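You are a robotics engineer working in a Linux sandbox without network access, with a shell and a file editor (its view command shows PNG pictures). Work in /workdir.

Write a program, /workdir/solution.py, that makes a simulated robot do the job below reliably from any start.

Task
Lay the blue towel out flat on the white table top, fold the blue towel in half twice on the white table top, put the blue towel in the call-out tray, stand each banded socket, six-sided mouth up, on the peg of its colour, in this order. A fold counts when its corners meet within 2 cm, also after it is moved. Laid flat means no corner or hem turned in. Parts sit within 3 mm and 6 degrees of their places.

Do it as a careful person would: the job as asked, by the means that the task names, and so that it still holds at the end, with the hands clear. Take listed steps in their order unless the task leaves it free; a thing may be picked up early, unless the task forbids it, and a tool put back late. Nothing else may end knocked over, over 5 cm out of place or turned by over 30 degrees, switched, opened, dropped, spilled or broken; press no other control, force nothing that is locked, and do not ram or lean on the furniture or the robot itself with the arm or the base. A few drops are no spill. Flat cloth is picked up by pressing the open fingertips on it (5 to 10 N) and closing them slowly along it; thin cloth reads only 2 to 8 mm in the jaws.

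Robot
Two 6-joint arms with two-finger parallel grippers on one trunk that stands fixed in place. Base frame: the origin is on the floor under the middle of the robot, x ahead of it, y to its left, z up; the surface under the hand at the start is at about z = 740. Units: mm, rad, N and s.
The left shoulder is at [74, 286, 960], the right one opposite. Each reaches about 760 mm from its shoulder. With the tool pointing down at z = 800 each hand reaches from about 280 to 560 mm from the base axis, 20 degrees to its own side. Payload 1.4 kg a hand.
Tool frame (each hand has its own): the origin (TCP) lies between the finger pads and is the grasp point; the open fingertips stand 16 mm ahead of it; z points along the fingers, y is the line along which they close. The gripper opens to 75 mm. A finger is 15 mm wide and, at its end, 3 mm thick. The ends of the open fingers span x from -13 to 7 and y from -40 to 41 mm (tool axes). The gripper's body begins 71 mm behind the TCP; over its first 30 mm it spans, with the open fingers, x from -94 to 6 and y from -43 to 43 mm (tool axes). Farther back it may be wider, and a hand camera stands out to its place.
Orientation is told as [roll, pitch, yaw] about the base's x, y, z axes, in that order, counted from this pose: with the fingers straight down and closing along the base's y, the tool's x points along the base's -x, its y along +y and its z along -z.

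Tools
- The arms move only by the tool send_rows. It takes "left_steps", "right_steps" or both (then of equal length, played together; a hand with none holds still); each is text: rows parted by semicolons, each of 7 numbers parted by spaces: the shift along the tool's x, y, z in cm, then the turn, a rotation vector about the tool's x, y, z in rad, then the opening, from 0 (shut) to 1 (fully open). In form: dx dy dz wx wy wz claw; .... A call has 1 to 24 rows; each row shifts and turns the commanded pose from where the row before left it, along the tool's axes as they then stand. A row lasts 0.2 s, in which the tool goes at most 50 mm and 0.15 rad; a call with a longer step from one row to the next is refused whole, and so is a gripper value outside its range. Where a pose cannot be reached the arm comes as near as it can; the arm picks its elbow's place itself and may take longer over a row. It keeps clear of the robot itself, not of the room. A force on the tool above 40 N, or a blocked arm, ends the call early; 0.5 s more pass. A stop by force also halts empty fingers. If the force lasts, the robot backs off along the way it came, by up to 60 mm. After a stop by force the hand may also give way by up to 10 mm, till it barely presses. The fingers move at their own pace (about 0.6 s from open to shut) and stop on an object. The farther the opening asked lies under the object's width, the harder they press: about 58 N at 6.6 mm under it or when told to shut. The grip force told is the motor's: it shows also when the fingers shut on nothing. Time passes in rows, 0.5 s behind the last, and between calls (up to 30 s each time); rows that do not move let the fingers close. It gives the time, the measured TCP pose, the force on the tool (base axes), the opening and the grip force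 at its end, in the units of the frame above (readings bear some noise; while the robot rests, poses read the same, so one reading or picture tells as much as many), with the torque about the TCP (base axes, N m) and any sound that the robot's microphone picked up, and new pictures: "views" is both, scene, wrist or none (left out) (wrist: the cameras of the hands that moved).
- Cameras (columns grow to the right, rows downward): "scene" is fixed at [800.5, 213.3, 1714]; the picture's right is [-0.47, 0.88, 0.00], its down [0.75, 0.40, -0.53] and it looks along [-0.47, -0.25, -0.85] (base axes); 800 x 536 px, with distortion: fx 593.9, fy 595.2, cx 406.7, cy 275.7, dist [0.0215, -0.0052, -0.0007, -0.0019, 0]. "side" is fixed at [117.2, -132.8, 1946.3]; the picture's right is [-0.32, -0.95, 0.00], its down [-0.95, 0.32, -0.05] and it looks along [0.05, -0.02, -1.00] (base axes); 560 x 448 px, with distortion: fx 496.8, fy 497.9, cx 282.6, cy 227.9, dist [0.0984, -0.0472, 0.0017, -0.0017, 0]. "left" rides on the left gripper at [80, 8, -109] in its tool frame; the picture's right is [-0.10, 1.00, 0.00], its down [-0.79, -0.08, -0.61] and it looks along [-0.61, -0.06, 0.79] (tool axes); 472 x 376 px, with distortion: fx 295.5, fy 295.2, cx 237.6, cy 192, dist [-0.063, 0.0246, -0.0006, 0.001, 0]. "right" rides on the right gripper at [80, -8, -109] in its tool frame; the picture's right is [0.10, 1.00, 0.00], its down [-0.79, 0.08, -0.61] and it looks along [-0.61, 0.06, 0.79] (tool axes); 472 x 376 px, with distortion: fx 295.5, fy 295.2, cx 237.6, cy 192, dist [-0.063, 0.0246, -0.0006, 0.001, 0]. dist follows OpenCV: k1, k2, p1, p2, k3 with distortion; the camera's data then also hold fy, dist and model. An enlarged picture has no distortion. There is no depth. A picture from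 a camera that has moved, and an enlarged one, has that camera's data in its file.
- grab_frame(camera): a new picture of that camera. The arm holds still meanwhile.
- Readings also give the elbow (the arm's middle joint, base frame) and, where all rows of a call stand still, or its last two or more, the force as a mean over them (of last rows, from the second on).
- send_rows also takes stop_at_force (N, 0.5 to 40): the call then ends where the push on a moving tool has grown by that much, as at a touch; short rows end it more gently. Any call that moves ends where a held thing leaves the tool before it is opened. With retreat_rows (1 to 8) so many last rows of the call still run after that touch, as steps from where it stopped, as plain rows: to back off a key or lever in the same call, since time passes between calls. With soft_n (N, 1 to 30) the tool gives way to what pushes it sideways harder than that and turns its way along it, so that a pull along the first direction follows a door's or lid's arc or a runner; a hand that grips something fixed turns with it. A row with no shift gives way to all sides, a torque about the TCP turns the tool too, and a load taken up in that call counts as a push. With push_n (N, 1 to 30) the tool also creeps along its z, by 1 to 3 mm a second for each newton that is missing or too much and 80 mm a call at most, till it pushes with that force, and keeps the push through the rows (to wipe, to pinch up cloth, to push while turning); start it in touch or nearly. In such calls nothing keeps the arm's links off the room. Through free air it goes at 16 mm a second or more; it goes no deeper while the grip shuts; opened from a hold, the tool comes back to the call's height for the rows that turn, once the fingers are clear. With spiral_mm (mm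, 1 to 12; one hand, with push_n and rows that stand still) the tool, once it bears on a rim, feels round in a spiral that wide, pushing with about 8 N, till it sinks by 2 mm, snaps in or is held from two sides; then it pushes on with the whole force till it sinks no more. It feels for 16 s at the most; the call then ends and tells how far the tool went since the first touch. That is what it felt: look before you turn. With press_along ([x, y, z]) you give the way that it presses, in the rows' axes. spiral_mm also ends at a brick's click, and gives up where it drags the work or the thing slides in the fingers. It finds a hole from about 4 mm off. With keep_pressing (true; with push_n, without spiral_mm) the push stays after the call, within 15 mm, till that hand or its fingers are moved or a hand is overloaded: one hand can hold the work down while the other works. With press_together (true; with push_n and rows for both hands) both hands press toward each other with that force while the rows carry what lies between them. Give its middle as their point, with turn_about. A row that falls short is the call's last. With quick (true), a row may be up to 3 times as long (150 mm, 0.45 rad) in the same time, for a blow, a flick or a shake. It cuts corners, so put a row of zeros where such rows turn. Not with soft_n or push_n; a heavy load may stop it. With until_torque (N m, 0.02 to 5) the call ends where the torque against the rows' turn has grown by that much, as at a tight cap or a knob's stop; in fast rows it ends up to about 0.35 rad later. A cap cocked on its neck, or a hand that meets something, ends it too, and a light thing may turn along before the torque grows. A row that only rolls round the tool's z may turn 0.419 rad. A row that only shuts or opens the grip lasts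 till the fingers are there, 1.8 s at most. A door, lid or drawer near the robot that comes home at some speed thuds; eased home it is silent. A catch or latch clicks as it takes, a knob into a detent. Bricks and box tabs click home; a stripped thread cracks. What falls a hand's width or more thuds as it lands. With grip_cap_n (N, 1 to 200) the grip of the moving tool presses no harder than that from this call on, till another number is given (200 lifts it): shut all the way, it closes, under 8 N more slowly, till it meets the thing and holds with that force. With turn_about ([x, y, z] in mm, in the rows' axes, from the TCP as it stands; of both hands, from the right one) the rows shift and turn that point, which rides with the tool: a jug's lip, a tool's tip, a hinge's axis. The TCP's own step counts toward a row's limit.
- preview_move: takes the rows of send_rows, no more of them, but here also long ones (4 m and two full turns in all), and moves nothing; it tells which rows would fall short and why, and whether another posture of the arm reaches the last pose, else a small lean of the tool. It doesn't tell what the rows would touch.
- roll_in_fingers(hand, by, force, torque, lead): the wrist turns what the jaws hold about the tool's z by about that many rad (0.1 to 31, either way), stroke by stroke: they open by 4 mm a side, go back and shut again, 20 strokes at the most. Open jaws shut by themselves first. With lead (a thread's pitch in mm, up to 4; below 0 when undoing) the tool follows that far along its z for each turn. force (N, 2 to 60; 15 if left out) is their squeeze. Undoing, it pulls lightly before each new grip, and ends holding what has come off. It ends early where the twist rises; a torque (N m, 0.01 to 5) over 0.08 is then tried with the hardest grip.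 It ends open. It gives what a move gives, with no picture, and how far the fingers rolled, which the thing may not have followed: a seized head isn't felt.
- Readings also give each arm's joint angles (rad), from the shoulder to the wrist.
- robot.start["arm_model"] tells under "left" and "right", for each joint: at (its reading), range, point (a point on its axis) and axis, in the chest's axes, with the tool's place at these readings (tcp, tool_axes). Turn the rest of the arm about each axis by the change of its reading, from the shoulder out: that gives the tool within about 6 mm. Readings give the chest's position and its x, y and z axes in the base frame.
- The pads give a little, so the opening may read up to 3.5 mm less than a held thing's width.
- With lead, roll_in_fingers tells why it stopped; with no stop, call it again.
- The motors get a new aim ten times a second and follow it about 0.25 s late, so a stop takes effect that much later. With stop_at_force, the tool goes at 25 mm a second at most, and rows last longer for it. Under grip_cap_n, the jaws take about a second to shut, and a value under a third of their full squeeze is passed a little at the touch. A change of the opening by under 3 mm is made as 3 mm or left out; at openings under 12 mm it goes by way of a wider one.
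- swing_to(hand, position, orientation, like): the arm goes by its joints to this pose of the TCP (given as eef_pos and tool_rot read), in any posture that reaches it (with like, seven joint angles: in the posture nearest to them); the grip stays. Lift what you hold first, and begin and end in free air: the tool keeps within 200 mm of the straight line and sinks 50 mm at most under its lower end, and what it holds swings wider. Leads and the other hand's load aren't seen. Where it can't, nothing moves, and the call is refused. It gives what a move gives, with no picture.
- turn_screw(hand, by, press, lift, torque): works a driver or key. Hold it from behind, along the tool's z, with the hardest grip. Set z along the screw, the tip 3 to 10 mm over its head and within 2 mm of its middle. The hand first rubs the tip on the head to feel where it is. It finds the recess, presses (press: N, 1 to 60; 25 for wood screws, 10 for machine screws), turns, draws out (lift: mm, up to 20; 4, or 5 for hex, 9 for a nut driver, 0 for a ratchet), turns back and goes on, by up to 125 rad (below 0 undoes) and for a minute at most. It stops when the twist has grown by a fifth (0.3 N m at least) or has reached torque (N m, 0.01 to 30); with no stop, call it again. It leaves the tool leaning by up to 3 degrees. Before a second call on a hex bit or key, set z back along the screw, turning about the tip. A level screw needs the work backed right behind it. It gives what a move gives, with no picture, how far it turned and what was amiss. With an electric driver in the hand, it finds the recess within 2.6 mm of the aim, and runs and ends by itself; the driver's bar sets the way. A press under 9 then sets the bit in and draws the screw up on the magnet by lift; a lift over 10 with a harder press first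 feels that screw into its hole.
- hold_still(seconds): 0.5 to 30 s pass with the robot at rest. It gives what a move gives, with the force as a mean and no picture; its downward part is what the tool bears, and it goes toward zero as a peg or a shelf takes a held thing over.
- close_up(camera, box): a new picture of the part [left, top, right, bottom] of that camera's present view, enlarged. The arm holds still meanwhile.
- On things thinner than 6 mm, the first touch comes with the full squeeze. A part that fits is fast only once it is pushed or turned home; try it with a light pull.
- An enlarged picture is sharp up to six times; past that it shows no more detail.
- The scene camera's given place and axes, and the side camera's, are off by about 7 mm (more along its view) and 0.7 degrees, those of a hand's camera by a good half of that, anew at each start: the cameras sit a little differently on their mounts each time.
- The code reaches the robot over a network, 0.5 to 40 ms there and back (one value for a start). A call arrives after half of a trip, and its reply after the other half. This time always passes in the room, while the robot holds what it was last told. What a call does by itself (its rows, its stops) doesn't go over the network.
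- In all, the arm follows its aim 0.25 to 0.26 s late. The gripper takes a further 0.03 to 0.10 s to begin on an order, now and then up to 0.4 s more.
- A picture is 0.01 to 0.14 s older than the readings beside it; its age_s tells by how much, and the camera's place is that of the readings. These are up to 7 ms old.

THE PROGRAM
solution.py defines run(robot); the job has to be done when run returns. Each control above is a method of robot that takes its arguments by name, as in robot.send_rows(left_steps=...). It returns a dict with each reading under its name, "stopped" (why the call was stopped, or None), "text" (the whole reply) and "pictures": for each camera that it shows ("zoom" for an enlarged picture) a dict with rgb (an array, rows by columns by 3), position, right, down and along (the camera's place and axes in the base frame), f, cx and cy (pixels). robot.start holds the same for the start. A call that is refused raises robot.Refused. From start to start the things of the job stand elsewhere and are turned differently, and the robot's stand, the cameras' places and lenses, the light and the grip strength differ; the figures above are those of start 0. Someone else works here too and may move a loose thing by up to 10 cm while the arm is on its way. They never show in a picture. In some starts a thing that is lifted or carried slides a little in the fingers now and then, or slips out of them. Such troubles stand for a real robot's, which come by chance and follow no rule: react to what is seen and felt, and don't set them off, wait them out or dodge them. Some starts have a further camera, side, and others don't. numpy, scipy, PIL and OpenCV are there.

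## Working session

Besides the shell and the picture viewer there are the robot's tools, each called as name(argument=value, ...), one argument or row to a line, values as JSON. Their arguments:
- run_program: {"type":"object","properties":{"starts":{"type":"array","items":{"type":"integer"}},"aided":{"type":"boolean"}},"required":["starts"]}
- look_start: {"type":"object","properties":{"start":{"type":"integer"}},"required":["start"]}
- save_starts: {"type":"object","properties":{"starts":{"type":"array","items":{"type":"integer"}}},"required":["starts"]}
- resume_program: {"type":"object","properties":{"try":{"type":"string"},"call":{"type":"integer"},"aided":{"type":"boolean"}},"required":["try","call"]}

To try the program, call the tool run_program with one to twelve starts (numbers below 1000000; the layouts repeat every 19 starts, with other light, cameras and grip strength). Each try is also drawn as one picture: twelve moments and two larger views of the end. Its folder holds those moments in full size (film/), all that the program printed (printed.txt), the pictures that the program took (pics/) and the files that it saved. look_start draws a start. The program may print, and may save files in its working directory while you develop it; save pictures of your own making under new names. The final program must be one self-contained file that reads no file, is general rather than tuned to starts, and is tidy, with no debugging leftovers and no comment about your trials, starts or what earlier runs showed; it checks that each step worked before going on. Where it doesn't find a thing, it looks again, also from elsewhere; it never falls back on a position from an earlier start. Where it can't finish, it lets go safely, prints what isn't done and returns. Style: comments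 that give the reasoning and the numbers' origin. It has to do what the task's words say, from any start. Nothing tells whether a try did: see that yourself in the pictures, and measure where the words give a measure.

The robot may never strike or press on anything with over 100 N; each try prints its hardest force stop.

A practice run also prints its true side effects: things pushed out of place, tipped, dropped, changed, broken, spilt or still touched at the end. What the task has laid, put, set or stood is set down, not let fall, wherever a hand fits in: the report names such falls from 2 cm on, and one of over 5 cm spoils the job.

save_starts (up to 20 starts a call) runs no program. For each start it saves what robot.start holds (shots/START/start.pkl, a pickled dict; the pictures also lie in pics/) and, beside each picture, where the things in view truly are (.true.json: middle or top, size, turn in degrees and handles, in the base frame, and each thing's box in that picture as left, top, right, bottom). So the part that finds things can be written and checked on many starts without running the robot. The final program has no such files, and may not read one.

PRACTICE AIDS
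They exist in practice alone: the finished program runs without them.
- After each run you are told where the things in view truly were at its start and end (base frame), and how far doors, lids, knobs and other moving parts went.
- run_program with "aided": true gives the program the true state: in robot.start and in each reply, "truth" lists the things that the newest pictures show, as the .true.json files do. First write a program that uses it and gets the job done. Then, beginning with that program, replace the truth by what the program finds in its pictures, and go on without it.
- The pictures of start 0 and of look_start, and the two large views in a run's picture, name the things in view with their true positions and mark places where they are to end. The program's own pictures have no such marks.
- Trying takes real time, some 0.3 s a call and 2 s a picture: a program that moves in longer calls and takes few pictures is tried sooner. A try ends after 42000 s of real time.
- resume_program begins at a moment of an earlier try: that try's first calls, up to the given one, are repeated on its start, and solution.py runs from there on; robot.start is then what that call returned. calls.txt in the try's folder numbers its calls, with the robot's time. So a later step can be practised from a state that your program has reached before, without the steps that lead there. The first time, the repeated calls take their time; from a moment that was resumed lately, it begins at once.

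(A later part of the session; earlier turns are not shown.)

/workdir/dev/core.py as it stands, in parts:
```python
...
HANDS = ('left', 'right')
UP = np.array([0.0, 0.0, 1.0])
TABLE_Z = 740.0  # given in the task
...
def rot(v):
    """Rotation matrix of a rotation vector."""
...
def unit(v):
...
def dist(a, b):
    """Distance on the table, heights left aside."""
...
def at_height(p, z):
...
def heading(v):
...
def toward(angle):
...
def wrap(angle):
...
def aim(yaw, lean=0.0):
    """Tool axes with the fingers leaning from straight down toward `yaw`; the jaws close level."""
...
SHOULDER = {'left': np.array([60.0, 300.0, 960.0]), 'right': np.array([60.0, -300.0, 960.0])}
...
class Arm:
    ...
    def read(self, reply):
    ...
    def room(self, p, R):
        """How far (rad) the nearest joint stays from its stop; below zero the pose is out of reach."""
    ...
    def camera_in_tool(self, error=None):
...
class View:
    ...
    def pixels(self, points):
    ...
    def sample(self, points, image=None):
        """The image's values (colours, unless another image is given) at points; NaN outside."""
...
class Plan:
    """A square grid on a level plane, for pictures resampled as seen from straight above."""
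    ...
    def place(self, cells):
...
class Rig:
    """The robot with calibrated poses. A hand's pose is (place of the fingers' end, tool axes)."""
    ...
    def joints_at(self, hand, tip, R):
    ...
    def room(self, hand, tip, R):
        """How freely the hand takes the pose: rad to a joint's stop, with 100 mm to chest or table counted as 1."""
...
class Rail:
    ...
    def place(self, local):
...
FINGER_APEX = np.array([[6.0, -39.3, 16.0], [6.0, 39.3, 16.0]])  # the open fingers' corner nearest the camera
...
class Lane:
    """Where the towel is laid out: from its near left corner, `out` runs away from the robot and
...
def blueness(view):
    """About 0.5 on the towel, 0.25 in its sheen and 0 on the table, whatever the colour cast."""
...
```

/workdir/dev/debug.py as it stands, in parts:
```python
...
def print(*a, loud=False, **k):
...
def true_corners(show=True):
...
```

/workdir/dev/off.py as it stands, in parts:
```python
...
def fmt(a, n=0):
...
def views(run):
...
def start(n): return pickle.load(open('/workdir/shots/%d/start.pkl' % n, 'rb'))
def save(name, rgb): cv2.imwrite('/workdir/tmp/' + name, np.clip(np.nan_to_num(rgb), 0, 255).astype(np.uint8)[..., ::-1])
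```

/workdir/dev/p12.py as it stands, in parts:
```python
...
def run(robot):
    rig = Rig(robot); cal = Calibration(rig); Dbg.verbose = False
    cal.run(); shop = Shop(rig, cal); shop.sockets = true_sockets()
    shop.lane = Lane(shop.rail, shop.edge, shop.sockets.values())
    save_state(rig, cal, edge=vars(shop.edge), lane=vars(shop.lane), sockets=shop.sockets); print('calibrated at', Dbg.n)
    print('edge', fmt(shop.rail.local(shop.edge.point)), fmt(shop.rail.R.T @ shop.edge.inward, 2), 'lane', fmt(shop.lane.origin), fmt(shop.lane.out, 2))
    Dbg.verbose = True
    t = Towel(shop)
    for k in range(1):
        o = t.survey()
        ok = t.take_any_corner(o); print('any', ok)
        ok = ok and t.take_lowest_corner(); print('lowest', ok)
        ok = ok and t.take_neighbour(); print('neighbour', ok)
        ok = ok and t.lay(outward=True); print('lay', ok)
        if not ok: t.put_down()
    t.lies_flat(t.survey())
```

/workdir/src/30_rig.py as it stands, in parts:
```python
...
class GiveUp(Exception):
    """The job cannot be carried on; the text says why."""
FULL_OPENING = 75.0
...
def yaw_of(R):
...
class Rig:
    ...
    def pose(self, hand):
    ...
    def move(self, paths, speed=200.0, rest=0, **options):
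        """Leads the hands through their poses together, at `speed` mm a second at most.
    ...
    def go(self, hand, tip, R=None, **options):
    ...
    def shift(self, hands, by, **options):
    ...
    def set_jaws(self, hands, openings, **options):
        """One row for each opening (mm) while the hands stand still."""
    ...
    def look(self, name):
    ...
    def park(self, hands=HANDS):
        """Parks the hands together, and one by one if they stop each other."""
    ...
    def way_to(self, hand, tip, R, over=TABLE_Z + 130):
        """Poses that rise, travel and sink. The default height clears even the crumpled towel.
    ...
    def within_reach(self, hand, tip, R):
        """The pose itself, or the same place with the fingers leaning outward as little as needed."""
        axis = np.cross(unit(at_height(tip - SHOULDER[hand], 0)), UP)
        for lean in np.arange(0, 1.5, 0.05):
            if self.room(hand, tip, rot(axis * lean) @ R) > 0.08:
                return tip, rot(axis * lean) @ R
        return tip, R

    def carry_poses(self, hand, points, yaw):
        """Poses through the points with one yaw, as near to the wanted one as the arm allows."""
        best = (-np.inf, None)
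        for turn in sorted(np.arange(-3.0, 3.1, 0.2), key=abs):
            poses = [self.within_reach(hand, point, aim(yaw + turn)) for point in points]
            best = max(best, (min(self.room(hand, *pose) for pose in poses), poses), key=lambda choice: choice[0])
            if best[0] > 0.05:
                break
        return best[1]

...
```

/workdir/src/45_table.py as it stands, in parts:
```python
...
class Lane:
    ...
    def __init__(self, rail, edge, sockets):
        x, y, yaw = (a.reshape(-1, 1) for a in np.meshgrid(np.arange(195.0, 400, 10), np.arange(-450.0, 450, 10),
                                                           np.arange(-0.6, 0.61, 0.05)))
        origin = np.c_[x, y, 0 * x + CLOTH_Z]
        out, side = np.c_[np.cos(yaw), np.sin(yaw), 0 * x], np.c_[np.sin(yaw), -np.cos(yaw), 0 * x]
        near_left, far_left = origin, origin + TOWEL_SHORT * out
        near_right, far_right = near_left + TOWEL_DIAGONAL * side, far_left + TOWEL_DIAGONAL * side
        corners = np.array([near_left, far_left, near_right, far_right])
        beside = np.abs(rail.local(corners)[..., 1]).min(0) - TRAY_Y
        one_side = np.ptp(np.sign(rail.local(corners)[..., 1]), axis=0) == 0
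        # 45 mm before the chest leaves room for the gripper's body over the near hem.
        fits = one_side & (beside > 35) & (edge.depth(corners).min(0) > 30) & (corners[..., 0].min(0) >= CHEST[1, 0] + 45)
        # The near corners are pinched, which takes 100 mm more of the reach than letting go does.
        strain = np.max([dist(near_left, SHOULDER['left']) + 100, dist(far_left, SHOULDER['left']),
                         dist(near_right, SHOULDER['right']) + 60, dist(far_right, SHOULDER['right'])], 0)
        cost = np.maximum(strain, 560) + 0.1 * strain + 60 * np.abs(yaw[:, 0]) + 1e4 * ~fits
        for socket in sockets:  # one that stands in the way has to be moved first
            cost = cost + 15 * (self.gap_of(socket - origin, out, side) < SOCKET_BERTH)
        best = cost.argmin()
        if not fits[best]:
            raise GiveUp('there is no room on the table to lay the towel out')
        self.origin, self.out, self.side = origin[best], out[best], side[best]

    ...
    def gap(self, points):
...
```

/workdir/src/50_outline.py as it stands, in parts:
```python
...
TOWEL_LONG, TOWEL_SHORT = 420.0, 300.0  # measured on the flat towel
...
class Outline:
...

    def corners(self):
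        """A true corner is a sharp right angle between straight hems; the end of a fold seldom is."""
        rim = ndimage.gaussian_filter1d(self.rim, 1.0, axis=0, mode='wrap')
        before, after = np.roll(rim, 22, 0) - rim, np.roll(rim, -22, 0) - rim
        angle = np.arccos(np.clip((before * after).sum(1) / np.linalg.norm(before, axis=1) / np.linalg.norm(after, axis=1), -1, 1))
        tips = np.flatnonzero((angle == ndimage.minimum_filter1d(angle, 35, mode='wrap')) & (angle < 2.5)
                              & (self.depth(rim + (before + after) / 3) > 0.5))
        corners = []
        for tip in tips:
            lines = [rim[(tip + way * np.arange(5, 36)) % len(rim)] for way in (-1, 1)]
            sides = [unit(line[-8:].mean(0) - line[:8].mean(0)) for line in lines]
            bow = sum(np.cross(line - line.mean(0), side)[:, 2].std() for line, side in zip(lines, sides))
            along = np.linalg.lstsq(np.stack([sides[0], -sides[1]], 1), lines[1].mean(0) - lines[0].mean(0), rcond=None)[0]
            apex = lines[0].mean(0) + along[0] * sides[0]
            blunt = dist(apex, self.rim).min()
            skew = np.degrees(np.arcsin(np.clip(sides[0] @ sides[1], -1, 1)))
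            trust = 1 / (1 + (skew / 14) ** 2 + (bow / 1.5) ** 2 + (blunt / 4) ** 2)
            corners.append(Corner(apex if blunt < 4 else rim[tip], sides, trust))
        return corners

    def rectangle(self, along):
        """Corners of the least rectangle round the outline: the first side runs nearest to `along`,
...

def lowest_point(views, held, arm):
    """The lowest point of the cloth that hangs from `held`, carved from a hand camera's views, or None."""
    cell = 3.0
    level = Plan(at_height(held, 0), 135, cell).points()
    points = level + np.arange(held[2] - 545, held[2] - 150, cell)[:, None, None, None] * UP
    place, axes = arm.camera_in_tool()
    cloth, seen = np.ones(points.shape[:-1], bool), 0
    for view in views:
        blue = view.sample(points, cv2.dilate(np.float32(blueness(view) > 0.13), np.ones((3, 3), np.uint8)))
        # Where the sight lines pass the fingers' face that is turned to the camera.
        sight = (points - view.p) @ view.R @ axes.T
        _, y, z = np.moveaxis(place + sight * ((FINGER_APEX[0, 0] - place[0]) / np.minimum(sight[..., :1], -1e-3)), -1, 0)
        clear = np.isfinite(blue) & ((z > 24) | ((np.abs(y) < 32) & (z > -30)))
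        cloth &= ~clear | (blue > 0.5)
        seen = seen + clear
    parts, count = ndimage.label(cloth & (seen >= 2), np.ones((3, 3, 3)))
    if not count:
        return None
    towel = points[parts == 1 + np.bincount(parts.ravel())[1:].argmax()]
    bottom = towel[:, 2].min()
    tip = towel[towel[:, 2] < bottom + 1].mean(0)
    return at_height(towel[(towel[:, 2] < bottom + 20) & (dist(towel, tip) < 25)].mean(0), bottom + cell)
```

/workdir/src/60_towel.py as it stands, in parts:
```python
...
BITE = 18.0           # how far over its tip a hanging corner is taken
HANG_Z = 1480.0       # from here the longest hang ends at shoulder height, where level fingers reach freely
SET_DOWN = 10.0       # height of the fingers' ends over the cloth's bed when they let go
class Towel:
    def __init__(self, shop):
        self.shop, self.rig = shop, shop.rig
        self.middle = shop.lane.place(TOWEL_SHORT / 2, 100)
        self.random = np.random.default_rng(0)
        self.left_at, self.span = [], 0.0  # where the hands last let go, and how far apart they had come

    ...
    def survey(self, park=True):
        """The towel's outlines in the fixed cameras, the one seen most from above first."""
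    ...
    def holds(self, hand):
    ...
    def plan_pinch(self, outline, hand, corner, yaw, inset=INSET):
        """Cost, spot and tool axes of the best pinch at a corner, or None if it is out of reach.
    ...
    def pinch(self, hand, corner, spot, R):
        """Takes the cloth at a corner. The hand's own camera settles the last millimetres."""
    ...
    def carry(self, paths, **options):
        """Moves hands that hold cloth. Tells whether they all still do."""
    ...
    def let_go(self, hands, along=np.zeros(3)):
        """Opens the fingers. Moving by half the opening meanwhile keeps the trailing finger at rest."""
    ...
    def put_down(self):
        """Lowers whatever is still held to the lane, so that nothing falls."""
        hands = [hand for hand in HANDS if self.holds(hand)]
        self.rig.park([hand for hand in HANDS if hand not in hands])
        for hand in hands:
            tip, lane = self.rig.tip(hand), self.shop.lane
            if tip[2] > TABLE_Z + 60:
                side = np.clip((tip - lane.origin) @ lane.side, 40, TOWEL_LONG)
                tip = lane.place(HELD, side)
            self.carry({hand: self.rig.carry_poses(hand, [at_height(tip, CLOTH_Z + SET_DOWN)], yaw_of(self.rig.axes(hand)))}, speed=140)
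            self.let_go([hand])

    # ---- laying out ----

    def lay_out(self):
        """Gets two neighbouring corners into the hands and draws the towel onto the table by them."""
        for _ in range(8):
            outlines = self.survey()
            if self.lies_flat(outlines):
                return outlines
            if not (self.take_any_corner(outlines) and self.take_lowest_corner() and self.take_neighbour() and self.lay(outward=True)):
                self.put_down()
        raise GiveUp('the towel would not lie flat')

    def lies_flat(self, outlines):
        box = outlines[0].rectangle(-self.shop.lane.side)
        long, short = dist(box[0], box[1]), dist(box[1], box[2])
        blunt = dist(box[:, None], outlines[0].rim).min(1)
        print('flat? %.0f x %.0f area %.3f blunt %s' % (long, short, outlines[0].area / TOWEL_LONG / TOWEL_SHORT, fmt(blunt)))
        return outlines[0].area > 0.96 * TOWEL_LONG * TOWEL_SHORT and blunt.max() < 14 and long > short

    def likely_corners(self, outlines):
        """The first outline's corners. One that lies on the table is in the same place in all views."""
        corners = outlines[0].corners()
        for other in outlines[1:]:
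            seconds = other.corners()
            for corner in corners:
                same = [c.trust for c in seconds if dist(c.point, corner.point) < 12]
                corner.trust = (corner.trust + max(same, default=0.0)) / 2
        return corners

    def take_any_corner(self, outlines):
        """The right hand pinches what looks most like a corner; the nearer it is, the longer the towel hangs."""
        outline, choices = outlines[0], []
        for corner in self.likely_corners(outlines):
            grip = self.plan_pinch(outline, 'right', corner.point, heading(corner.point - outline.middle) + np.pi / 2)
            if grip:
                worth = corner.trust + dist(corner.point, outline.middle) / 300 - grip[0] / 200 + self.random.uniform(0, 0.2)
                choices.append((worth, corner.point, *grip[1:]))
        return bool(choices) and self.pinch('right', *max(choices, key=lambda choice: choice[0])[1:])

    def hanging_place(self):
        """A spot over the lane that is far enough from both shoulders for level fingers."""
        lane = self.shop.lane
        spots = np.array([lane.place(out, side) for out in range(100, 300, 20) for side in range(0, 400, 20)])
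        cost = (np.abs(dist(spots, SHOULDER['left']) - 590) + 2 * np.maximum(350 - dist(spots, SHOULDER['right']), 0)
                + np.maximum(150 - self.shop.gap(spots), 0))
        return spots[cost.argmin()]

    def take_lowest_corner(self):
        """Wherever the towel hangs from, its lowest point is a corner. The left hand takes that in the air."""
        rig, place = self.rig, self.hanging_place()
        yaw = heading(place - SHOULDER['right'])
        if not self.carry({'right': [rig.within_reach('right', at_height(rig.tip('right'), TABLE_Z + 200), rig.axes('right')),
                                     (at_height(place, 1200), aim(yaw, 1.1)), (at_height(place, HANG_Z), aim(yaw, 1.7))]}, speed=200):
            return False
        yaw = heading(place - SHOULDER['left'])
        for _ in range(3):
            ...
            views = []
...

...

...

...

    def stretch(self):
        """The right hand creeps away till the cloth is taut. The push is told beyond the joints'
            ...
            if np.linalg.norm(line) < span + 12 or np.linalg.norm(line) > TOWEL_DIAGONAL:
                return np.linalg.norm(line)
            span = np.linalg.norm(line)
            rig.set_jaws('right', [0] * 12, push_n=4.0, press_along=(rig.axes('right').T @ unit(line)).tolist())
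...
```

View /workdir/tmp/a.png

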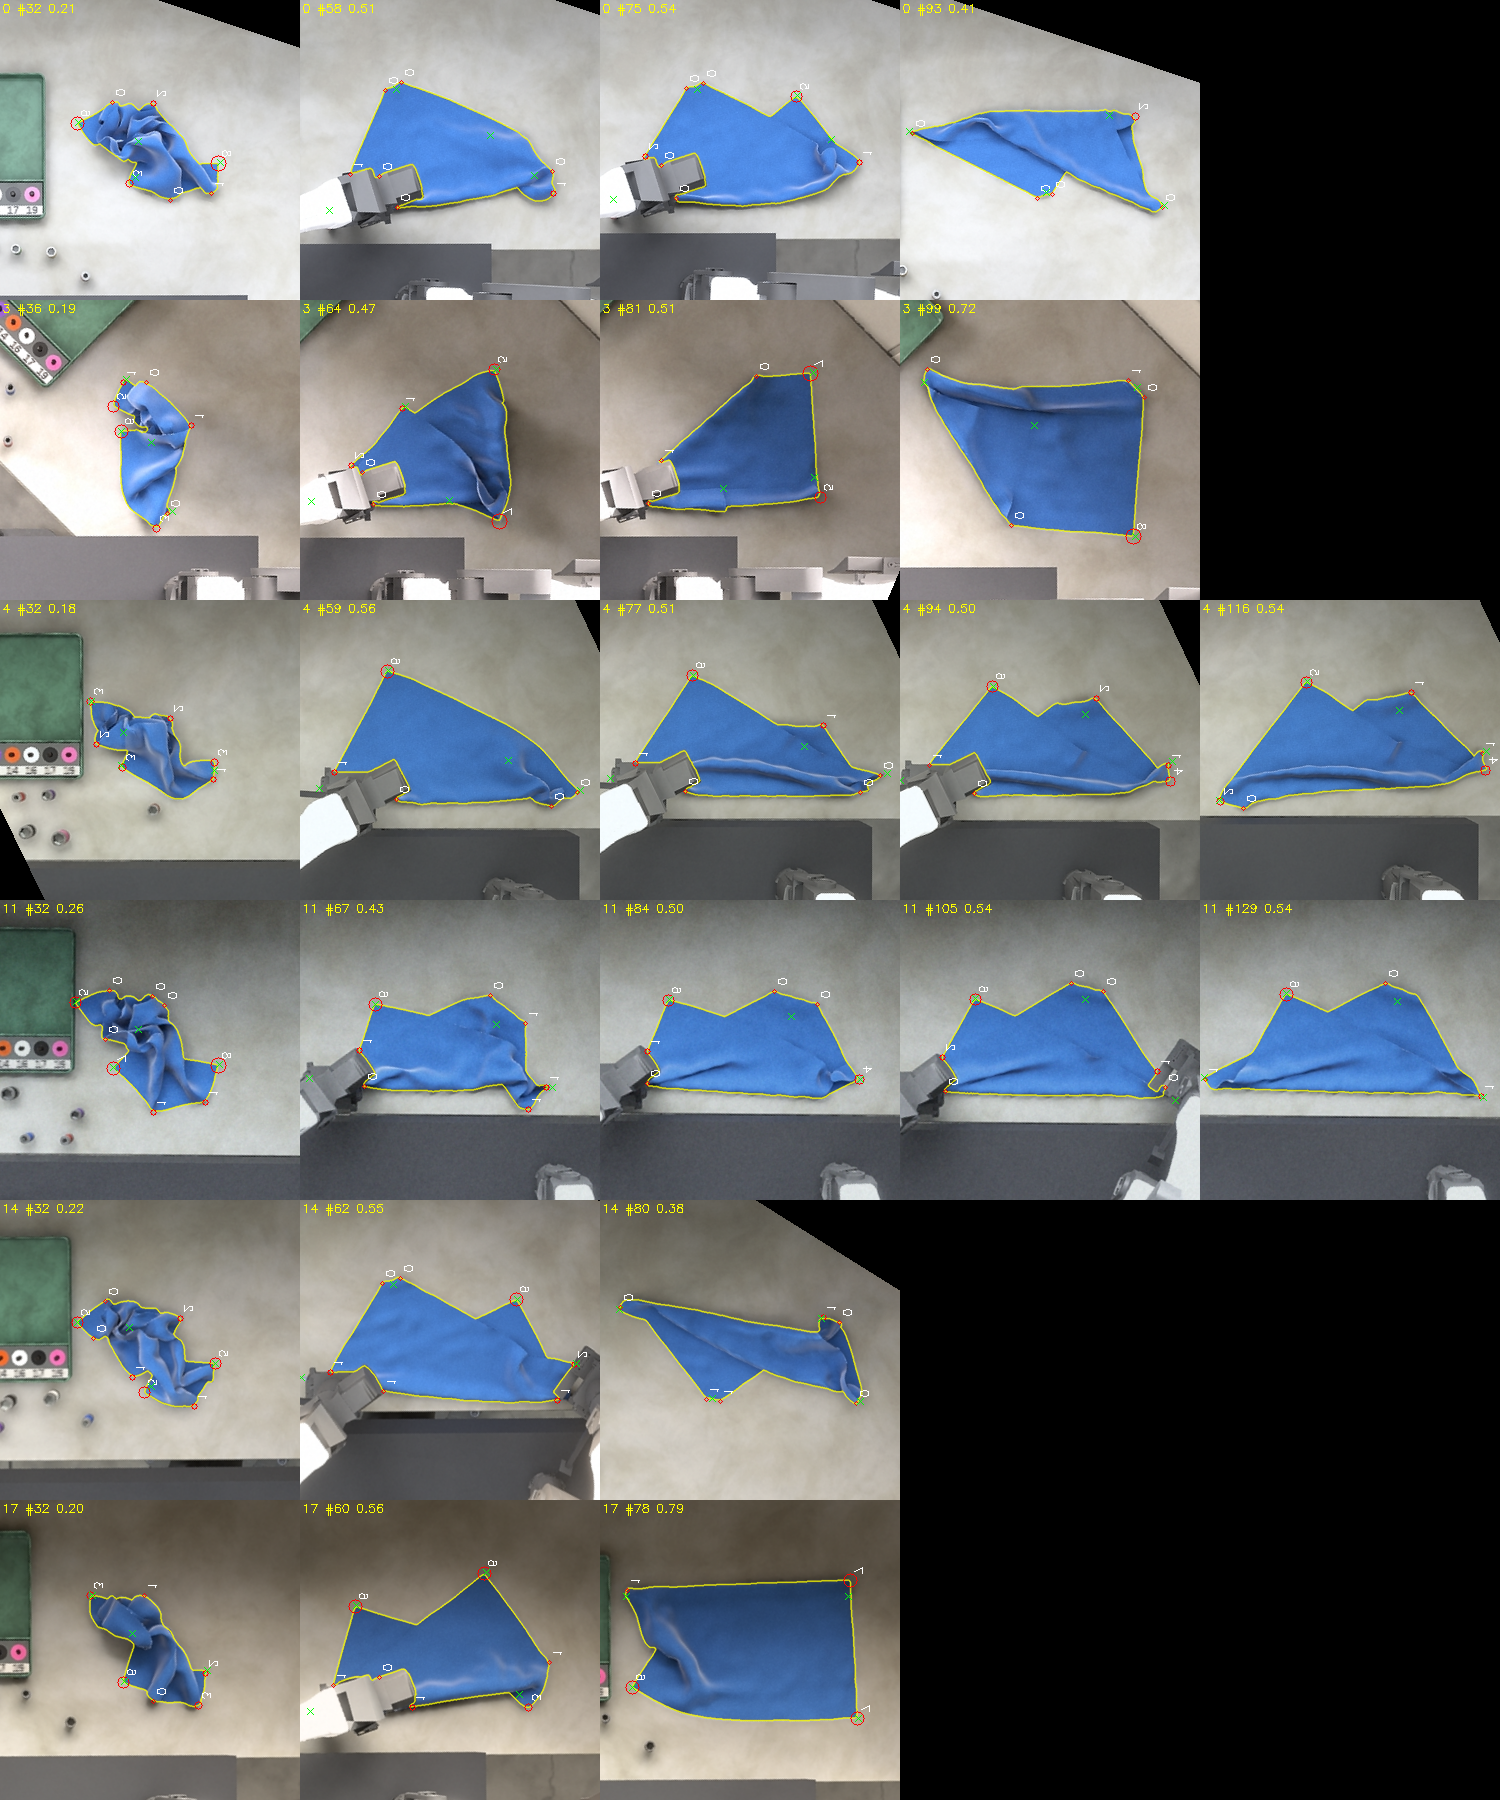

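```bash
cd /workdir; ls runs/016_start17 runs/016_start2 | grep -E "^v0[3-9]" | tr '\n' ' '; grep -E "^  #(4[0-9]|5[0-5])" runs/016_start2/log.txt | cut -c1-110 | head -12;  grep -E "stopped" runs/016_start3/log.txt | cut -c1-260; cd dev; python3 - <<'E'
from off import *
ims=[]
for run in ('016_start17','016_start14','016_start3'):
    V=views(run)
    v=[v for v in V.values() if v.name=='scene' and v.d['truth']['blue towel']['top_z']>1000][-1]
    c=v.pixels(np.mean(v.d['truth']['blue towel']['own_corners'],0)).astype(int); x,y=max(c[0]-170,0),max(c[1]-150,0)
    ims.append(cv2.resize(v.rgb[y:y+270,x:x+340],(472,376)))
V=views('016_start2'); L=[v for v in V.values() if v.name=='left' and v.n>36][:3]
for v in L:
    im=v.rgb.copy(); im[blueness(v)>0.13,0]=255; ims.append(im)
save('a.png',np.vstack([np.hstack(ims[:3]),np.hstack(ims[3:])]))
E
```

```text
v031_scene.png v032_side.png v034_right.png v044_left.png v046_left.png v048_left.png v054_scene.png v059_scene.png v060_side.png v062_right.png v071_scene.png v077_scene.png v078_side.png v031_scene.png v032_side.png v034_right.png v044_left.png v046_left.png v048_left.png v053_left.png v055_left.png v057_left.png v062_left.png v064_left.png v066_left.png v077_scene.png v078_side.png   #40 t86 r24 r [438,-166,1394] F[-1,0,-3] o2.3 g56 
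  #41 t86 r1 r [436,-167,1410] F[2,0,1] o2.3 g56 
  #42 t92 r24 l [390,86,1004] F[-1,0,3] o75.0 g0 
  #43 t93 r4 l [374,-14,1022] F[1,0,2] o75.0 g0 
  #45 t95 r8 l [264,-82,1018] F[-1,4,1] o75.0 g0 
  #47 t97 r6 l [386,-85,1080] F[-3,4,-1] o75.0 g0 
  #49 t99 r4 l [419,-62,1065] F[-1,0,1] o75.0 g0 
  #50 t101 r5 l [418,-62,1064] F[1,0,-1] o0.0 g43 
  #51 t103 r4 l [343,41,1072] F[3,-2,2] o74.5 g0 
  #52 t104 r5 l [375,-12,1021] F[-3,1,0] o74.5 g0 
  #54 t106 r8 l [264,-83,1018] F[-1,2,1] o74.5 g0 
  #94 t185 r3 l [521,-195,796] F[-10,10,5] o48.1 g0 | r [467,-604,740] F[-1,0,0] o47.9 g0 stopped in row 3 (left hand): the arm was blocked (hand on something outside); the commanded pose is now the m
  #95 t187 r2 l [494,-162,746] F[6,-8,-3] o48.3 g0 | r [461,-601,746] F[-1,2,-1] o47.9 g0 stopped in row 2 (left hand): the force on the tool passed its limit at 60 N (the readings are from after the 
```

View /workdir/tmp/a.png

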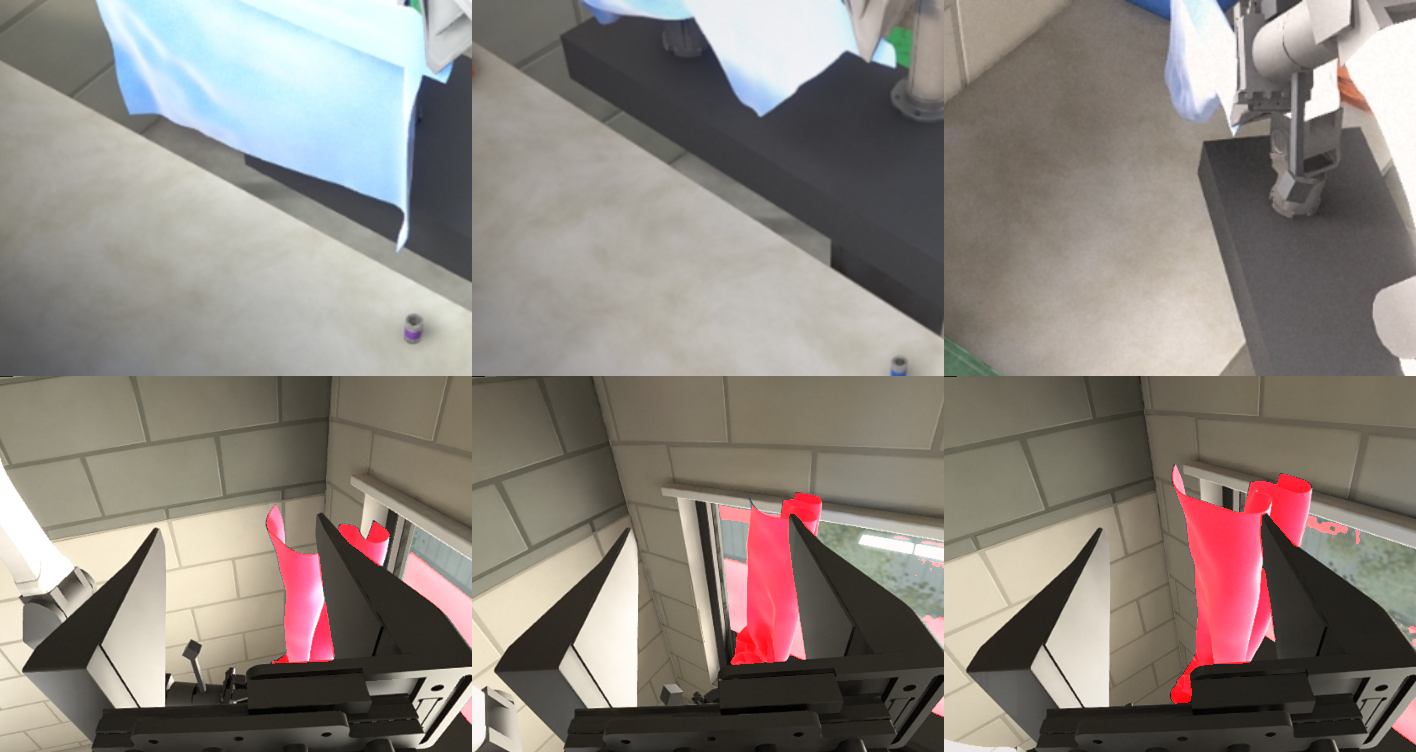

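```bash
cd /workdir; for s in 0 2 3 4 5 11 14 17; do grep -B12 -m1 "^lowest \[" runs/016_start$s/log.txt | grep -E " r \[" | tail -2 | cut -c1-70 | tr '\n' ' '; echo; done; sed -n 38,44p runs/016_start2/calls.txt | cut -c1-330; cd dev; python3 - <<'E'
from off import *
import types
s=pickle.load(open('/workdir/runs/016_start2/state.pkl','rb'))
class Rb: start=start(2)
rig=Rig(Rb())
for h in HANDS: rig.arms[h].error=s['arms'][h][0]
lane=Lane.__new__(Lane); vars(lane).update(s['lane'])
spots = np.array([lane.place(out, side) for out in range(100, 300, 20) for side in range(0, 400, 20)])
cost = (np.abs(dist(spots, SHOULDER['left']) - 590) + 2 * np.maximum(350 - dist(spots, SHOULDER['right']), 0))
p=spots[cost.argmin()]; print(p); yaw=heading(p-SHOULDER['right'])
for z,l in ((1200,1.1),(1410,1.55),(1480,1.7)): print(fmt(rig.joints_at('right',at_height(p,z),aim(yaw,l)),2))
d=[d for d in pickle.load(open('/workdir/runs/016_start2/views.pkl','rb')) if d['n']==44][0]
t,R=d['poses']['right']; print(t,R[:,2],fmt(rig.joints_at('right',t,R),2))
E
```

```text
  #39 t91 r2 r [399,-372,757] F[2,-1,-2] o1.8 g58    #40 t96 r22 r [434,-209,1416] F[0,-1,1] o1.8 g58  
  #40 t86 r24 r [438,-166,1394] F[-1,0,-3] o2.3 g56    #41 t86 r1 r [436,-167,1410] F[2,0,1] o2.3 g56  
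  #45 t98 r24 r [407,-199,1240] F[-2,-1,-6] o2.4 g57    #46 t100 r6 r [424,-194,1417] F[-1,-1,-1] o2.4 g57  
  #39 t80 r2 r [340,3,755] F[0,0,-1] o2.0 g53    #40 t86 r22 r [445,-158,1401] F[-1,-1,-4] o2.0 g52  
  #45 t103 r24 r [435,-245,1274] F[-2,0,-4] o2.3 g50    #46 t104 r5 r [445,-248,1412] F[-1,-2,-1] o2.3 g50  
  #46 t100 r2 r [304,-10,756] F[2,2,-1] o3.3 g54    #47 t105 r23 r [518,-101,1324] F[-1,-1,-2] o3.3 g54  
  #39 t80 r2 r [323,-14,758] F[2,2,-2] o2.3 g54    #40 t85 r23 r [448,-156,1395] F[-1,0,-3] o2.3 g53  
  #40 t92 r24 r [399,-230,1185] F[-2,1,-2] o2.2 g55    #41 t94 r8 r [436,-223,1418] F[-1,1,0] o2.2 g55  
38 79.2 s send_rows
39 80.1 s send_rows
40 85.5 s send_rows
41 86.3 s send_rows
42 91.7 s send_rows
43 93.0 s send_rows
44 93.1 s grab_frame
[ 405. -180.  742.]
[0.34,-0.31,1.51,0.8,-0.01,0.03]
[0.34,-0.06,0.68,0.93,-0.01,0.03]
[0.34,0.21,0.1,1.09,-0.01,0.03]
[ 436.1 -167.1 1408.7] [ 0.9  0.3 -0. ] [0.35,0.15,0.39,1.03,-0.02,0.03]
```

```bash
cd /workdir/dev; python3 - <<'E'
from off import *
class Rb: start=start(0)
rig=Rig(Rb())
print('holder max z by dist x lean')
for l in (1.7,1.9,2.05,2.2):
    print(l,[max([z for z in range(1300,1750,10) if rig.room('right',at_height(SHOULDER['right']+d*toward(0.3),z),aim(0.3,l))>0.1] or [0]) for d in (280,320,360,400,450,500)])
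print('taker min z by dist x lean (also 90 back along z, and 170 back with +-0.5 yaw)')
for l in (1.9,2.1,2.3,2.5):
    def ok(d,z):
        T=at_height(SHOULDER['left']+d*toward(-1),z)
        return all(rig.room('left',T-s*aim(-1+dy,l)[:,2],aim(-1+dy,l))>0.05 for s,dy in ((0,0),(90,0)))
    print(l,[min([z for z in range(900,1500,10) if ok(d,z)] or [0]) for d in (500,550,600,650,700)])
E
```

```text
holder max z by dist x lean
1.7 [1460, 1460, 1460, 1450, 1430, 1410]
1.9 [1520, 1510, 1510, 1500, 1480, 1460]
2.05 [1550, 1550, 1540, 1540, 1520, 1500]
2.2 [1590, 1580, 1580, 1570, 1550, 1520]
taker min z by dist x lean (also 90 back along z, and 170 back with +-0.5 yaw)
1.9 [1100, 1100, 1090, 1070, 1030]
2.1 [1200, 1200, 1200, 1180, 1140]
2.3 [1300, 1300, 1300, 1270, 1240]
2.5 [1400, 1400, 1390, 1360, 0]
```

```bash
cd /workdir
python3 - <<'E'
s=open('src/60_towel.py').read()
i=s.index("    # ---- laying out ----"); j=s.index("    def stretch(self):")
s=s[:i]+'''    # ---- laying out ----

    def lay_out(self):
        """Hangs the towel from a long hem and draws it onto the table, till it lies flat.

        What hung lowest comes to lie cleanly. So the towel is first drawn outward, which leaves
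        clean corners on the near side, and then by those toward the robot.
        """
        tries = 0
        for _ in range(12):
            outlines = self.survey()
            if self.lies_flat(outlines):
                return outlines
            ends = [outlines[0].extreme(-self.shop.lane.out + way * self.shop.lane.side) for way in (-1, 1)]
            if tries < 4 and outlines[0].area > 0.6 * TOWEL_LONG * TOWEL_SHORT and dist(*ends) > 0.7 * TOWEL_LONG:
                tries += 1
                corners = self.likely_corners(outlines)
                for c in corners: print('  corner', fmt(c.point), '%.2f' % c.trust)
                clean = (abs(dist(*ends) - TOWEL_LONG) < 25
                         and all(any(dist(c.point, end) < 12 and c.trust > 0.25 for c in corners) for end in ends))
                print('near hem', fmt(ends), clean)
                done = self.take_hem(outlines[0], ends) and self.lay(outward=not clean)
            else:
                tries = 0
                done = self.take_any_corner(outlines) and self.take_lowest_corner() and self.take_long_hem() and self.lay(outward=True)
            if not done:
                print('FAILED')
                self.put_down()
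        raise GiveUp('the towel would not lie flat')

    def lies_flat(self, outlines):
        box = outlines[0].rectangle(-self.shop.lane.side)
        long, short = dist(box[0], box[1]), dist(box[1], box[2])
        blunt = dist(box[:, None], outlines[0].rim).min(1)
        print('flat? %.0f x %.0f area %.3f blunt %s' % (long, short, outlines[0].area / TOWEL_LONG / TOWEL_SHORT, fmt(blunt)))
        return outlines[0].area > 0.96 * TOWEL_LONG * TOWEL_SHORT and blunt.max() < 14 and long > short

    def likely_corners(self, outlines):
        """The first outline's corners. One that lies on the table is in the same place in all views."""
        corners = outlines[0].corners()
        for other in outlines[1:]:
            seconds = other.corners()
            for corner in corners:
                same = [c.trust for c in seconds if dist(c.point, corner.point) < 12]
                corner.trust = (corner.trust + max(same, default=0.0)) / 2
        return corners

    def take_hem(self, outline, ends):
        grips = [self.plan_pinch(outline, hand, end, heading(ends[1] - ends[0])) for hand, end in zip(HANDS, ends)]
        return all(grips) and all(self.pinch(hand, end, *grip[1:]) for hand, end, grip in zip(HANDS, ends, grips))

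    def take_any_corner(self, outlines):
        """The right hand pinches what looks most like a corner; the nearer it is, the longer the towel hangs."""
        outline, choices = outlines[0], []
        for corner in self.likely_corners(outlines):
            grip = self.plan_pinch(outline, 'right', corner.point, heading(corner.point - outline.middle) + np.pi / 2)
            if grip:
                worth = corner.trust + dist(corner.point, outline.middle) / 300 - grip[0] / 200 + self.random.uniform(0, 0.2)
                choices.append((worth, corner.point, *grip[1:]))
        return bool(choices) and self.pinch('right', *max(choices, key=lambda choice: choice[0])[1:])

    def hanging_place(self):
        """A spot over the lane that is far enough from both shoulders for level fingers."""
        lane = self.shop.lane
        spots = np.array([lane.place(out, side) for out in range(100, 300, 20) for side in range(0, 400, 20)])
        cost = (np.abs(dist(spots, SHOULDER['left']) - 590) + 2 * np.maximum(320 - dist(spots, SHOULDER['right']), 0)
                + 2 * np.maximum(dist(spots, SHOULDER['right']) - 400, 0) + np.maximum(150 - self.shop.gap(spots), 0))
        return spots[cost.argmin()]

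    def take_lowest_corner(self):
        """Wherever the towel hangs from, its lowest point is a corner. The left hand takes that in the air."""
        rig, place = self.rig, self.hanging_place()
        yaw = heading(place - SHOULDER['right'])
        if not self.carry({'right': [rig.within_reach('right', at_height(rig.tip('right'), TABLE_Z + 200), rig.axes('right')),
                                     (at_height(place, 1200), aim(yaw, 1.1)), (at_height(place, HANG_Z), aim(yaw, 1.95))]}, speed=200):
            return False
        held = rig.tip('right')
        yaw = heading(held - SHOULDER['left'])
        lowest = at_height(held, 1030)
        for _ in range(3):
            rig.jaws['left'] = FULL_OPENING
            views = []
            for turn, back in ((0, 220), (-0.6, 190), (0.5, 190), (0, 90)):
                R = aim(yaw + turn, 1.5 if back > 100 else 1.6 + max(lowest[2] - 1020, 0) / 550)
                rig.move({'left': rig.way_to('left', lowest - back * R[:, 2], R)}, speed=240, rest=2)
                views.append(rig.look('left'))
                if turn >= 0:
                    lowest = lowest_point(views, held, rig.arms['left'])
                if lowest is None or not self.holds('right'):
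                    return False
            print('lowest', fmt(lowest)); true_corners()
            rig.go('left', lowest + BITE * UP + 20 * R[:, 2], R, speed=100, rest=1)
            rig.set_jaws('left', [50, 25, 0, 0, 0])
            if self.holds('left'):
                return True
            rig.jaws['left'] = FULL_OPENING
            rig.shift('left', -130 * R[:, 2])
        return False

    def take_long_hem(self):
        """The left hand keeps its corner while the right one works round to the other end of its long hem.

        Laid down from two hands, the hem that runs leftmost from the kept corner has no cloth on it.
        Any other hem may, and what lies on a hem stays draped over it when it is lifted. If the free
        hem is the short one, laying the towel down by it frees the long one.
        """
        rig, lane = self.rig, self.shop.lane
        drop = 260.0
        for _ in range(3):
            if not self.lay(outward=False, drop=drop, keep=['left']):
                return False
            rig.park(['right'])
            outline, held = self.survey(park=False)[0], rig.tip('left')
            rim = outline.rim[dist(outline.rim, held) > 150] - held
            hem = max(np.arctan2(rim @ lane.out, rim @ lane.side)) + heading(lane.side)
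            corner = outline.extreme(toward(hem + 0.7))
            grip = self.plan_pinch(outline, 'right', corner, heading(corner - held))
            print('hem end', fmt(corner), 'dist %.0f' % dist(corner, held), grip and grip[0])
            if not (grip and self.pinch('right', corner, *grip[1:])):
                return False
            span = self.hang()
            if span is None or span > TOWEL_SHORT + 40:
                return span is not None
            drop = TOWEL_LONG - 20
        return False

    def hem_poses(self, span, way):
        """Poses that lead the hem between the hands along (out, up) over the lane."""
        rig, lane = self.rig, self.shop.lane
        line = rig.tip('right') - rig.tip('left')
        turn = wrap(heading(lane.side) - heading(line)) if dist(line, [0, 0]) > 150 else 0.0
        return {hand: rig.carry_poses(hand, [lane.place(out, 15 + side, up) for out, up in way],
                                      yaw_of(rig.axes(hand)) + turn if turn and hand == 'right' else heading(lane.side))
                for hand, side in zip(HANDS, (0, span))}

    def hang(self, out=150.0, up=440.0):
        """Lifts the towel between the hands and pulls it taut. Returns their span, or None if it slipped."""
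        rig = self.rig
        ends = self.hem_poses(np.linalg.norm(rig.tip('right') - rig.tip('left')) - 10, [(out, up)])
        rise = max(TABLE_Z + 190 - min(rig.tip(hand)[2] for hand in HANDS), 0)
        if not self.carry({hand: [rig.within_reach(hand, rig.tip(hand) + rise * UP, rig.axes(hand))] + ends[hand] for hand in HANDS}, speed=170):
            return None
        span = self.stretch()
        print('span', span); rig.look('scene'); true_corners()
        return span

    def lay(self, outward, drop=TOWEL_SHORT - 30, keep=()):
        """Draws the towel, which hangs `drop` below the hands, onto the lane."""
        rig, lane = self.rig, self.shop.lane
        span = np.linalg.norm(rig.tip('right') - rig.tip('left')) if rig.tip('right')[2] > TABLE_Z + 100 and self.taut else self.hang(up=drop + 70)
        if span is None:
            return False
        self.taut = False
        first, last = (0.0, TOWEL_SHORT - 20) if outward else (TOWEL_SHORT + 50, 45.0)
        way = np.sign(last - first)
        # The lower hem meets the table on a gentle slope, which turns it backward. From there on
        # the hands sink as far as they travel, so that the cloth is neither pleated nor dragged.
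        end = max(drop - 20 - (abs(last - first) - 70), SET_DOWN)
        path = [(first, drop + 45), (first, drop + 15)] + list(np.linspace((first + 70 * way, drop - 20), (last, end), 5))
        if not self.carry(self.hem_poses(span - 6, path), speed=130):
            return False
        self.let_go([hand for hand in HANDS if hand not in keep], way * lane.out)
        self.middle = lane.place(TOWEL_SHORT / 2, span / 2)
        return True

'''+s[j:]
s=s.replace("HANG_Z = 1480.0","HANG_Z = 1500.0").replace("self.left_at, self.span = [], 0.0  # where the hands last let go, and how far apart they had come","self.taut = False")
s=s.replace("""                return np.linalg.norm(line)
""","""                self.taut = True
                return np.linalg.norm(line)
""")
s=s.replace("""        hands = [hand for hand in HANDS if self.holds(hand)]
""","""        hands, self.taut = [hand for hand in HANDS if self.holds(hand)], False
""")
open('src/60_towel.py','w').write(s)

s=open('src/50_outline.py').read()
s=s.replace('''    def corners(self):''','''    def extreme(self, direction):
        return self.rim[(self.rim @ direction).argmax()]

    def corners(self):''')
i=s.index("def lowest_point")
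s=s[:i]+'''def lowest_point(views, held, arm):
    """The lowest point of the cloth that hangs from `held`, carved from a hand camera's views, or None.

    A single view gives no depth; the cloth is then taken to hang straight under the hand.
    """
    cell = 3.0
    points = Plan(at_height(held, 0), 135, cell).points() + np.arange(held[2] - 545, held[2] - 150, cell)[:, None, None, None] * UP
    place, axes = arm.camera_in_tool()
    cloth, seen = np.ones(points.shape[:-1], bool), 0
    for view in views:
        values = blueness(view)
        # Pale blue counts only beside deep blue: it is the cloth's sheen there, and a window elsewhere.
        blue = (values > 0.13) & (cv2.dilate(np.uint8(values > 0.3), np.ones((9, 9), np.uint8)) > 0)
        blue = view.sample(points, cv2.dilate(np.float32(blue), np.ones((4, 4), np.uint8)))
        # Where the sight lines pass the fingers' face that is turned to the camera.
        sight = (points - view.p) @ view.R @ axes.T
        _, y, z = np.moveaxis(place + sight * ((FINGER_APEX[0, 0] - place[0]) / np.minimum(sight[..., :1], -1e-3)), -1, 0)
        clear = np.isfinite(blue) & ((z > 24) | ((np.abs(y) < 32) & (z > -30)))
        cloth &= ~clear | (blue > 0.5)
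        seen = seen + clear
    if len(views) == 1:
        cloth &= np.abs((points - held) @ unit(at_height(held - views[0].p, 0))) < 6
    parts, count = ndimage.label(cloth & (seen >= min(len(views), 3)), np.ones((3, 3, 3)))
    if not count:
        return None
    sizes = np.bincount(parts.ravel())
    towel = points[(parts > 0) & (sizes[parts] > 0.1 * sizes[1:].max())]
    bottom = towel[:, 2].min()
    tip = towel[towel[:, 2].argmin()]
    return at_height(towel[(towel[:, 2] < bottom + 20) & (dist(towel, tip) < 25)].mean(0), bottom + cell)
'''
open('src/50_outline.py','w').write(s)

s=open('src/45_table.py').read()
s=s.replace("dist(near_right, SHOULDER['right']) + 60, dist(far_right, SHOULDER['right'])], 0)","dist(near_right, SHOULDER['right']) + 60, dist(far_right, SHOULDER['right']), dist(far_left, SHOULDER['right'])], 0)")
s=s.replace("(beside > 35)","(beside > 55)")
open('src/45_table.py','w').write(s)

s=open('src/30_rig.py').read()
s=s.replace('''        """The pose itself, or the same place with the fingers leaning outward as little as needed."""
        axis = np.cross(unit(at_height(tip - SHOULDER[hand], 0)), UP)
        for lean in np.arange(0, 1.5, 0.05):
            if self.room(hand, tip, rot(axis * lean) @ R) > 0.08:
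                return tip, rot(axis * lean) @ R
        return tip, R
''','''        """The pose itself, or one with the fingers leaning outward, and then raised, as little as needed."""
        axis = np.cross(unit(at_height(tip - SHOULDER[hand], 0)), UP)
        for rise in range(0, 100, 12):
            for lean in np.arange(0, 1.5, 0.05):
                if self.room(hand, tip + rise * UP, rot(axis * lean) @ R) > 0.08:
                    return tip + rise * UP, rot(axis * lean) @ R
        return tip, R
''')
s=s.replace('''            best = max(best, (min(self.room(hand, *pose) for pose in poses), poses), key=lambda choice: choice[0])
            if best[0] > 0.05:
                break''','''            miss = max(pose[0][2] - point[2] + 1000 * (self.room(hand, *pose) < 0.05) for pose, point in zip(poses, points))
            best = min(best, (miss + 25 * abs(turn), poses), key=lambda choice: choice[0])
            if best[0] <= 25 * abs(turn) + 5:
                break''').replace("best = (-np.inf, None)","best = (np.inf, None)")
open('src/30_rig.py','w').write(s)

s=open('dev/p12.py').read()
s=s[:s.index("    for k in range(1)")]+'''    global_survey = t.survey; count = [0]
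    def limited(**k):
        o = global_survey(**k); count[0] += 1
        if k.get('park', True) and rig.reply['clock'] > 400: t.lies_flat(o); raise GiveUp('time')
        return o
    t.survey = limited
    try: t.lay_out(); print('FLAT at', rig.reply['clock'], loud=True)
    except GiveUp as e: print(e, loud=True)
'''
open('dev/p13.py','w').write(s)
E
./build.sh dev/p13.py; cd dev; python3 t9.py; python3 - <<'E'
from off import *
import time
class Rb: start=start(7)
rig=Rig(Rb())
for st in (0,2,3,4,5,11,14,17):
    V=views('016_start%d'%st); s=pickle.load(open('/workdir/runs/016_start%d/state.pkl'%st,'rb'))
    a=rig.arms['left']; a.error,a.mount=s['arms']['left']
    L=[v for v in V.values() if v.name=='left' and v.n>36][:3]
    c=L[0].d['corners']; held=L[0].d['poses']['right'][0]
    b=np.concatenate([blueness(v).ravel() for v in L])
    print(st,fmt(c[c[:,2].argmin()]),*[lowest_point(L[i:j],held,a) for i,j in ((1,2),(0,2),(0,3))],np.histogram(b,[.13,.2,.25,.3,.4,2])[0])
E
```

```text
010_start11 [-194,0,0] [1.0,-0.0,0.0] lane [195,0,742] 0 1.0 0.0
009_start7 [-196,0,0] [1.0,-0.0,0.0] lane [195,-220,742] 6 0.9 0.0
009_start1 [-194,0,0] [1.0,-0.0,0.0] lane [195,-150,742] 0 0.9 0.0
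008_start5 [-193,0,0] [1.0,-0.0,0.0] lane [195,-240,742] 6 0.9 0.0
008_start8 [-195,0,0] [1.0,0.01,0.0] lane [195,-140,742] 3 0.9 0.0
0 [412,-175,1002] [ 439.5 -199.5 1006.2] [ 402.8 -175.3 1006.2] [ 402.5 -175.8 1006.2] [ 2540  3056  3896 10394 20550]
2 [430,-158,1075] [ 470.1 -110.5 1070.7] [ 421.5 -128.2 1073.7] [ 422.2 -128.1 1076.7] [ 8670  3589  3297  7569 13429]
3 [388,-233,1063] [ 408.6 -214.9 1080.8] [ 394.3 -202.5 1071.8] [ 395.6 -202.4 1071.8] [ 6472  3064  4453 10643 15348]
4 [451,-75,988] [487.9 -86.  985.4] [450.7 -74.8 979.4] [450.4 -74.7 979.4] [18622  3080  4332 12141 27060]
5 [460,-213,1067] [ 468.  -214.7 1068.7] [ 456.  -205.4 1065.7] [ 455.9 -205.3 1065.7] [ 7717  3234  3545  6642 24240]
11 [550,-88,974] [529.5 -71.6 971. ] [ 519.9  -43.8 1004. ] [ 519.1  -44.  1004. ] [ 2890  3877  4599  7939 25812]
14 [354,-155,952] [ 428.4 -192.3  964.7] [ 367.5 -137.9  967.7] [ 367.7 -137.4  967.7] [11845  4278  5253 10350 29375]
17 [471,-162,1003] [ 477.  -161.5 1012.6] [ 454.1 -150.8 1018.6] [ 412.3 -133.7 1018.6] [15437  4357  5968 12958 17154]
```

```bash
cd /workdir/dev; python3 - <<'E'
from off import *
rows=[]
for st in (2,3,11,14,17):
    V=views('016_start%d'%st)
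    L=[v for v in V.values() if v.name=='left' and v.n>36][:3]
    c=L[0].d['corners']; c=c[c[:,2].argmin()]; row=[]
    for v in L:
        u=v.pixels(c); M=np.array([[3,0,120-3*u[0]],[0,3,70-3*u[1]]],np.float32)
        im=cv2.warpAffine(v.rgb,M,(240,220)); b=cv2.warpAffine(np.float32(blueness(v)),M,(240,220))
        m=np.zeros_like(im); m[b>0.06]=(70,70,70); m[b>0.13]=(160,160,160); m[b>0.3]=255
        for x in (im,m): cv2.drawMarker(x,(120,70),(255,0,0),cv2.MARKER_TILTED_CROSS,8)
        row+=[im,m]
    rows.append(np.hstack(row))
save('a.png',np.vstack(rows))
E
```

```text
(no output)
```

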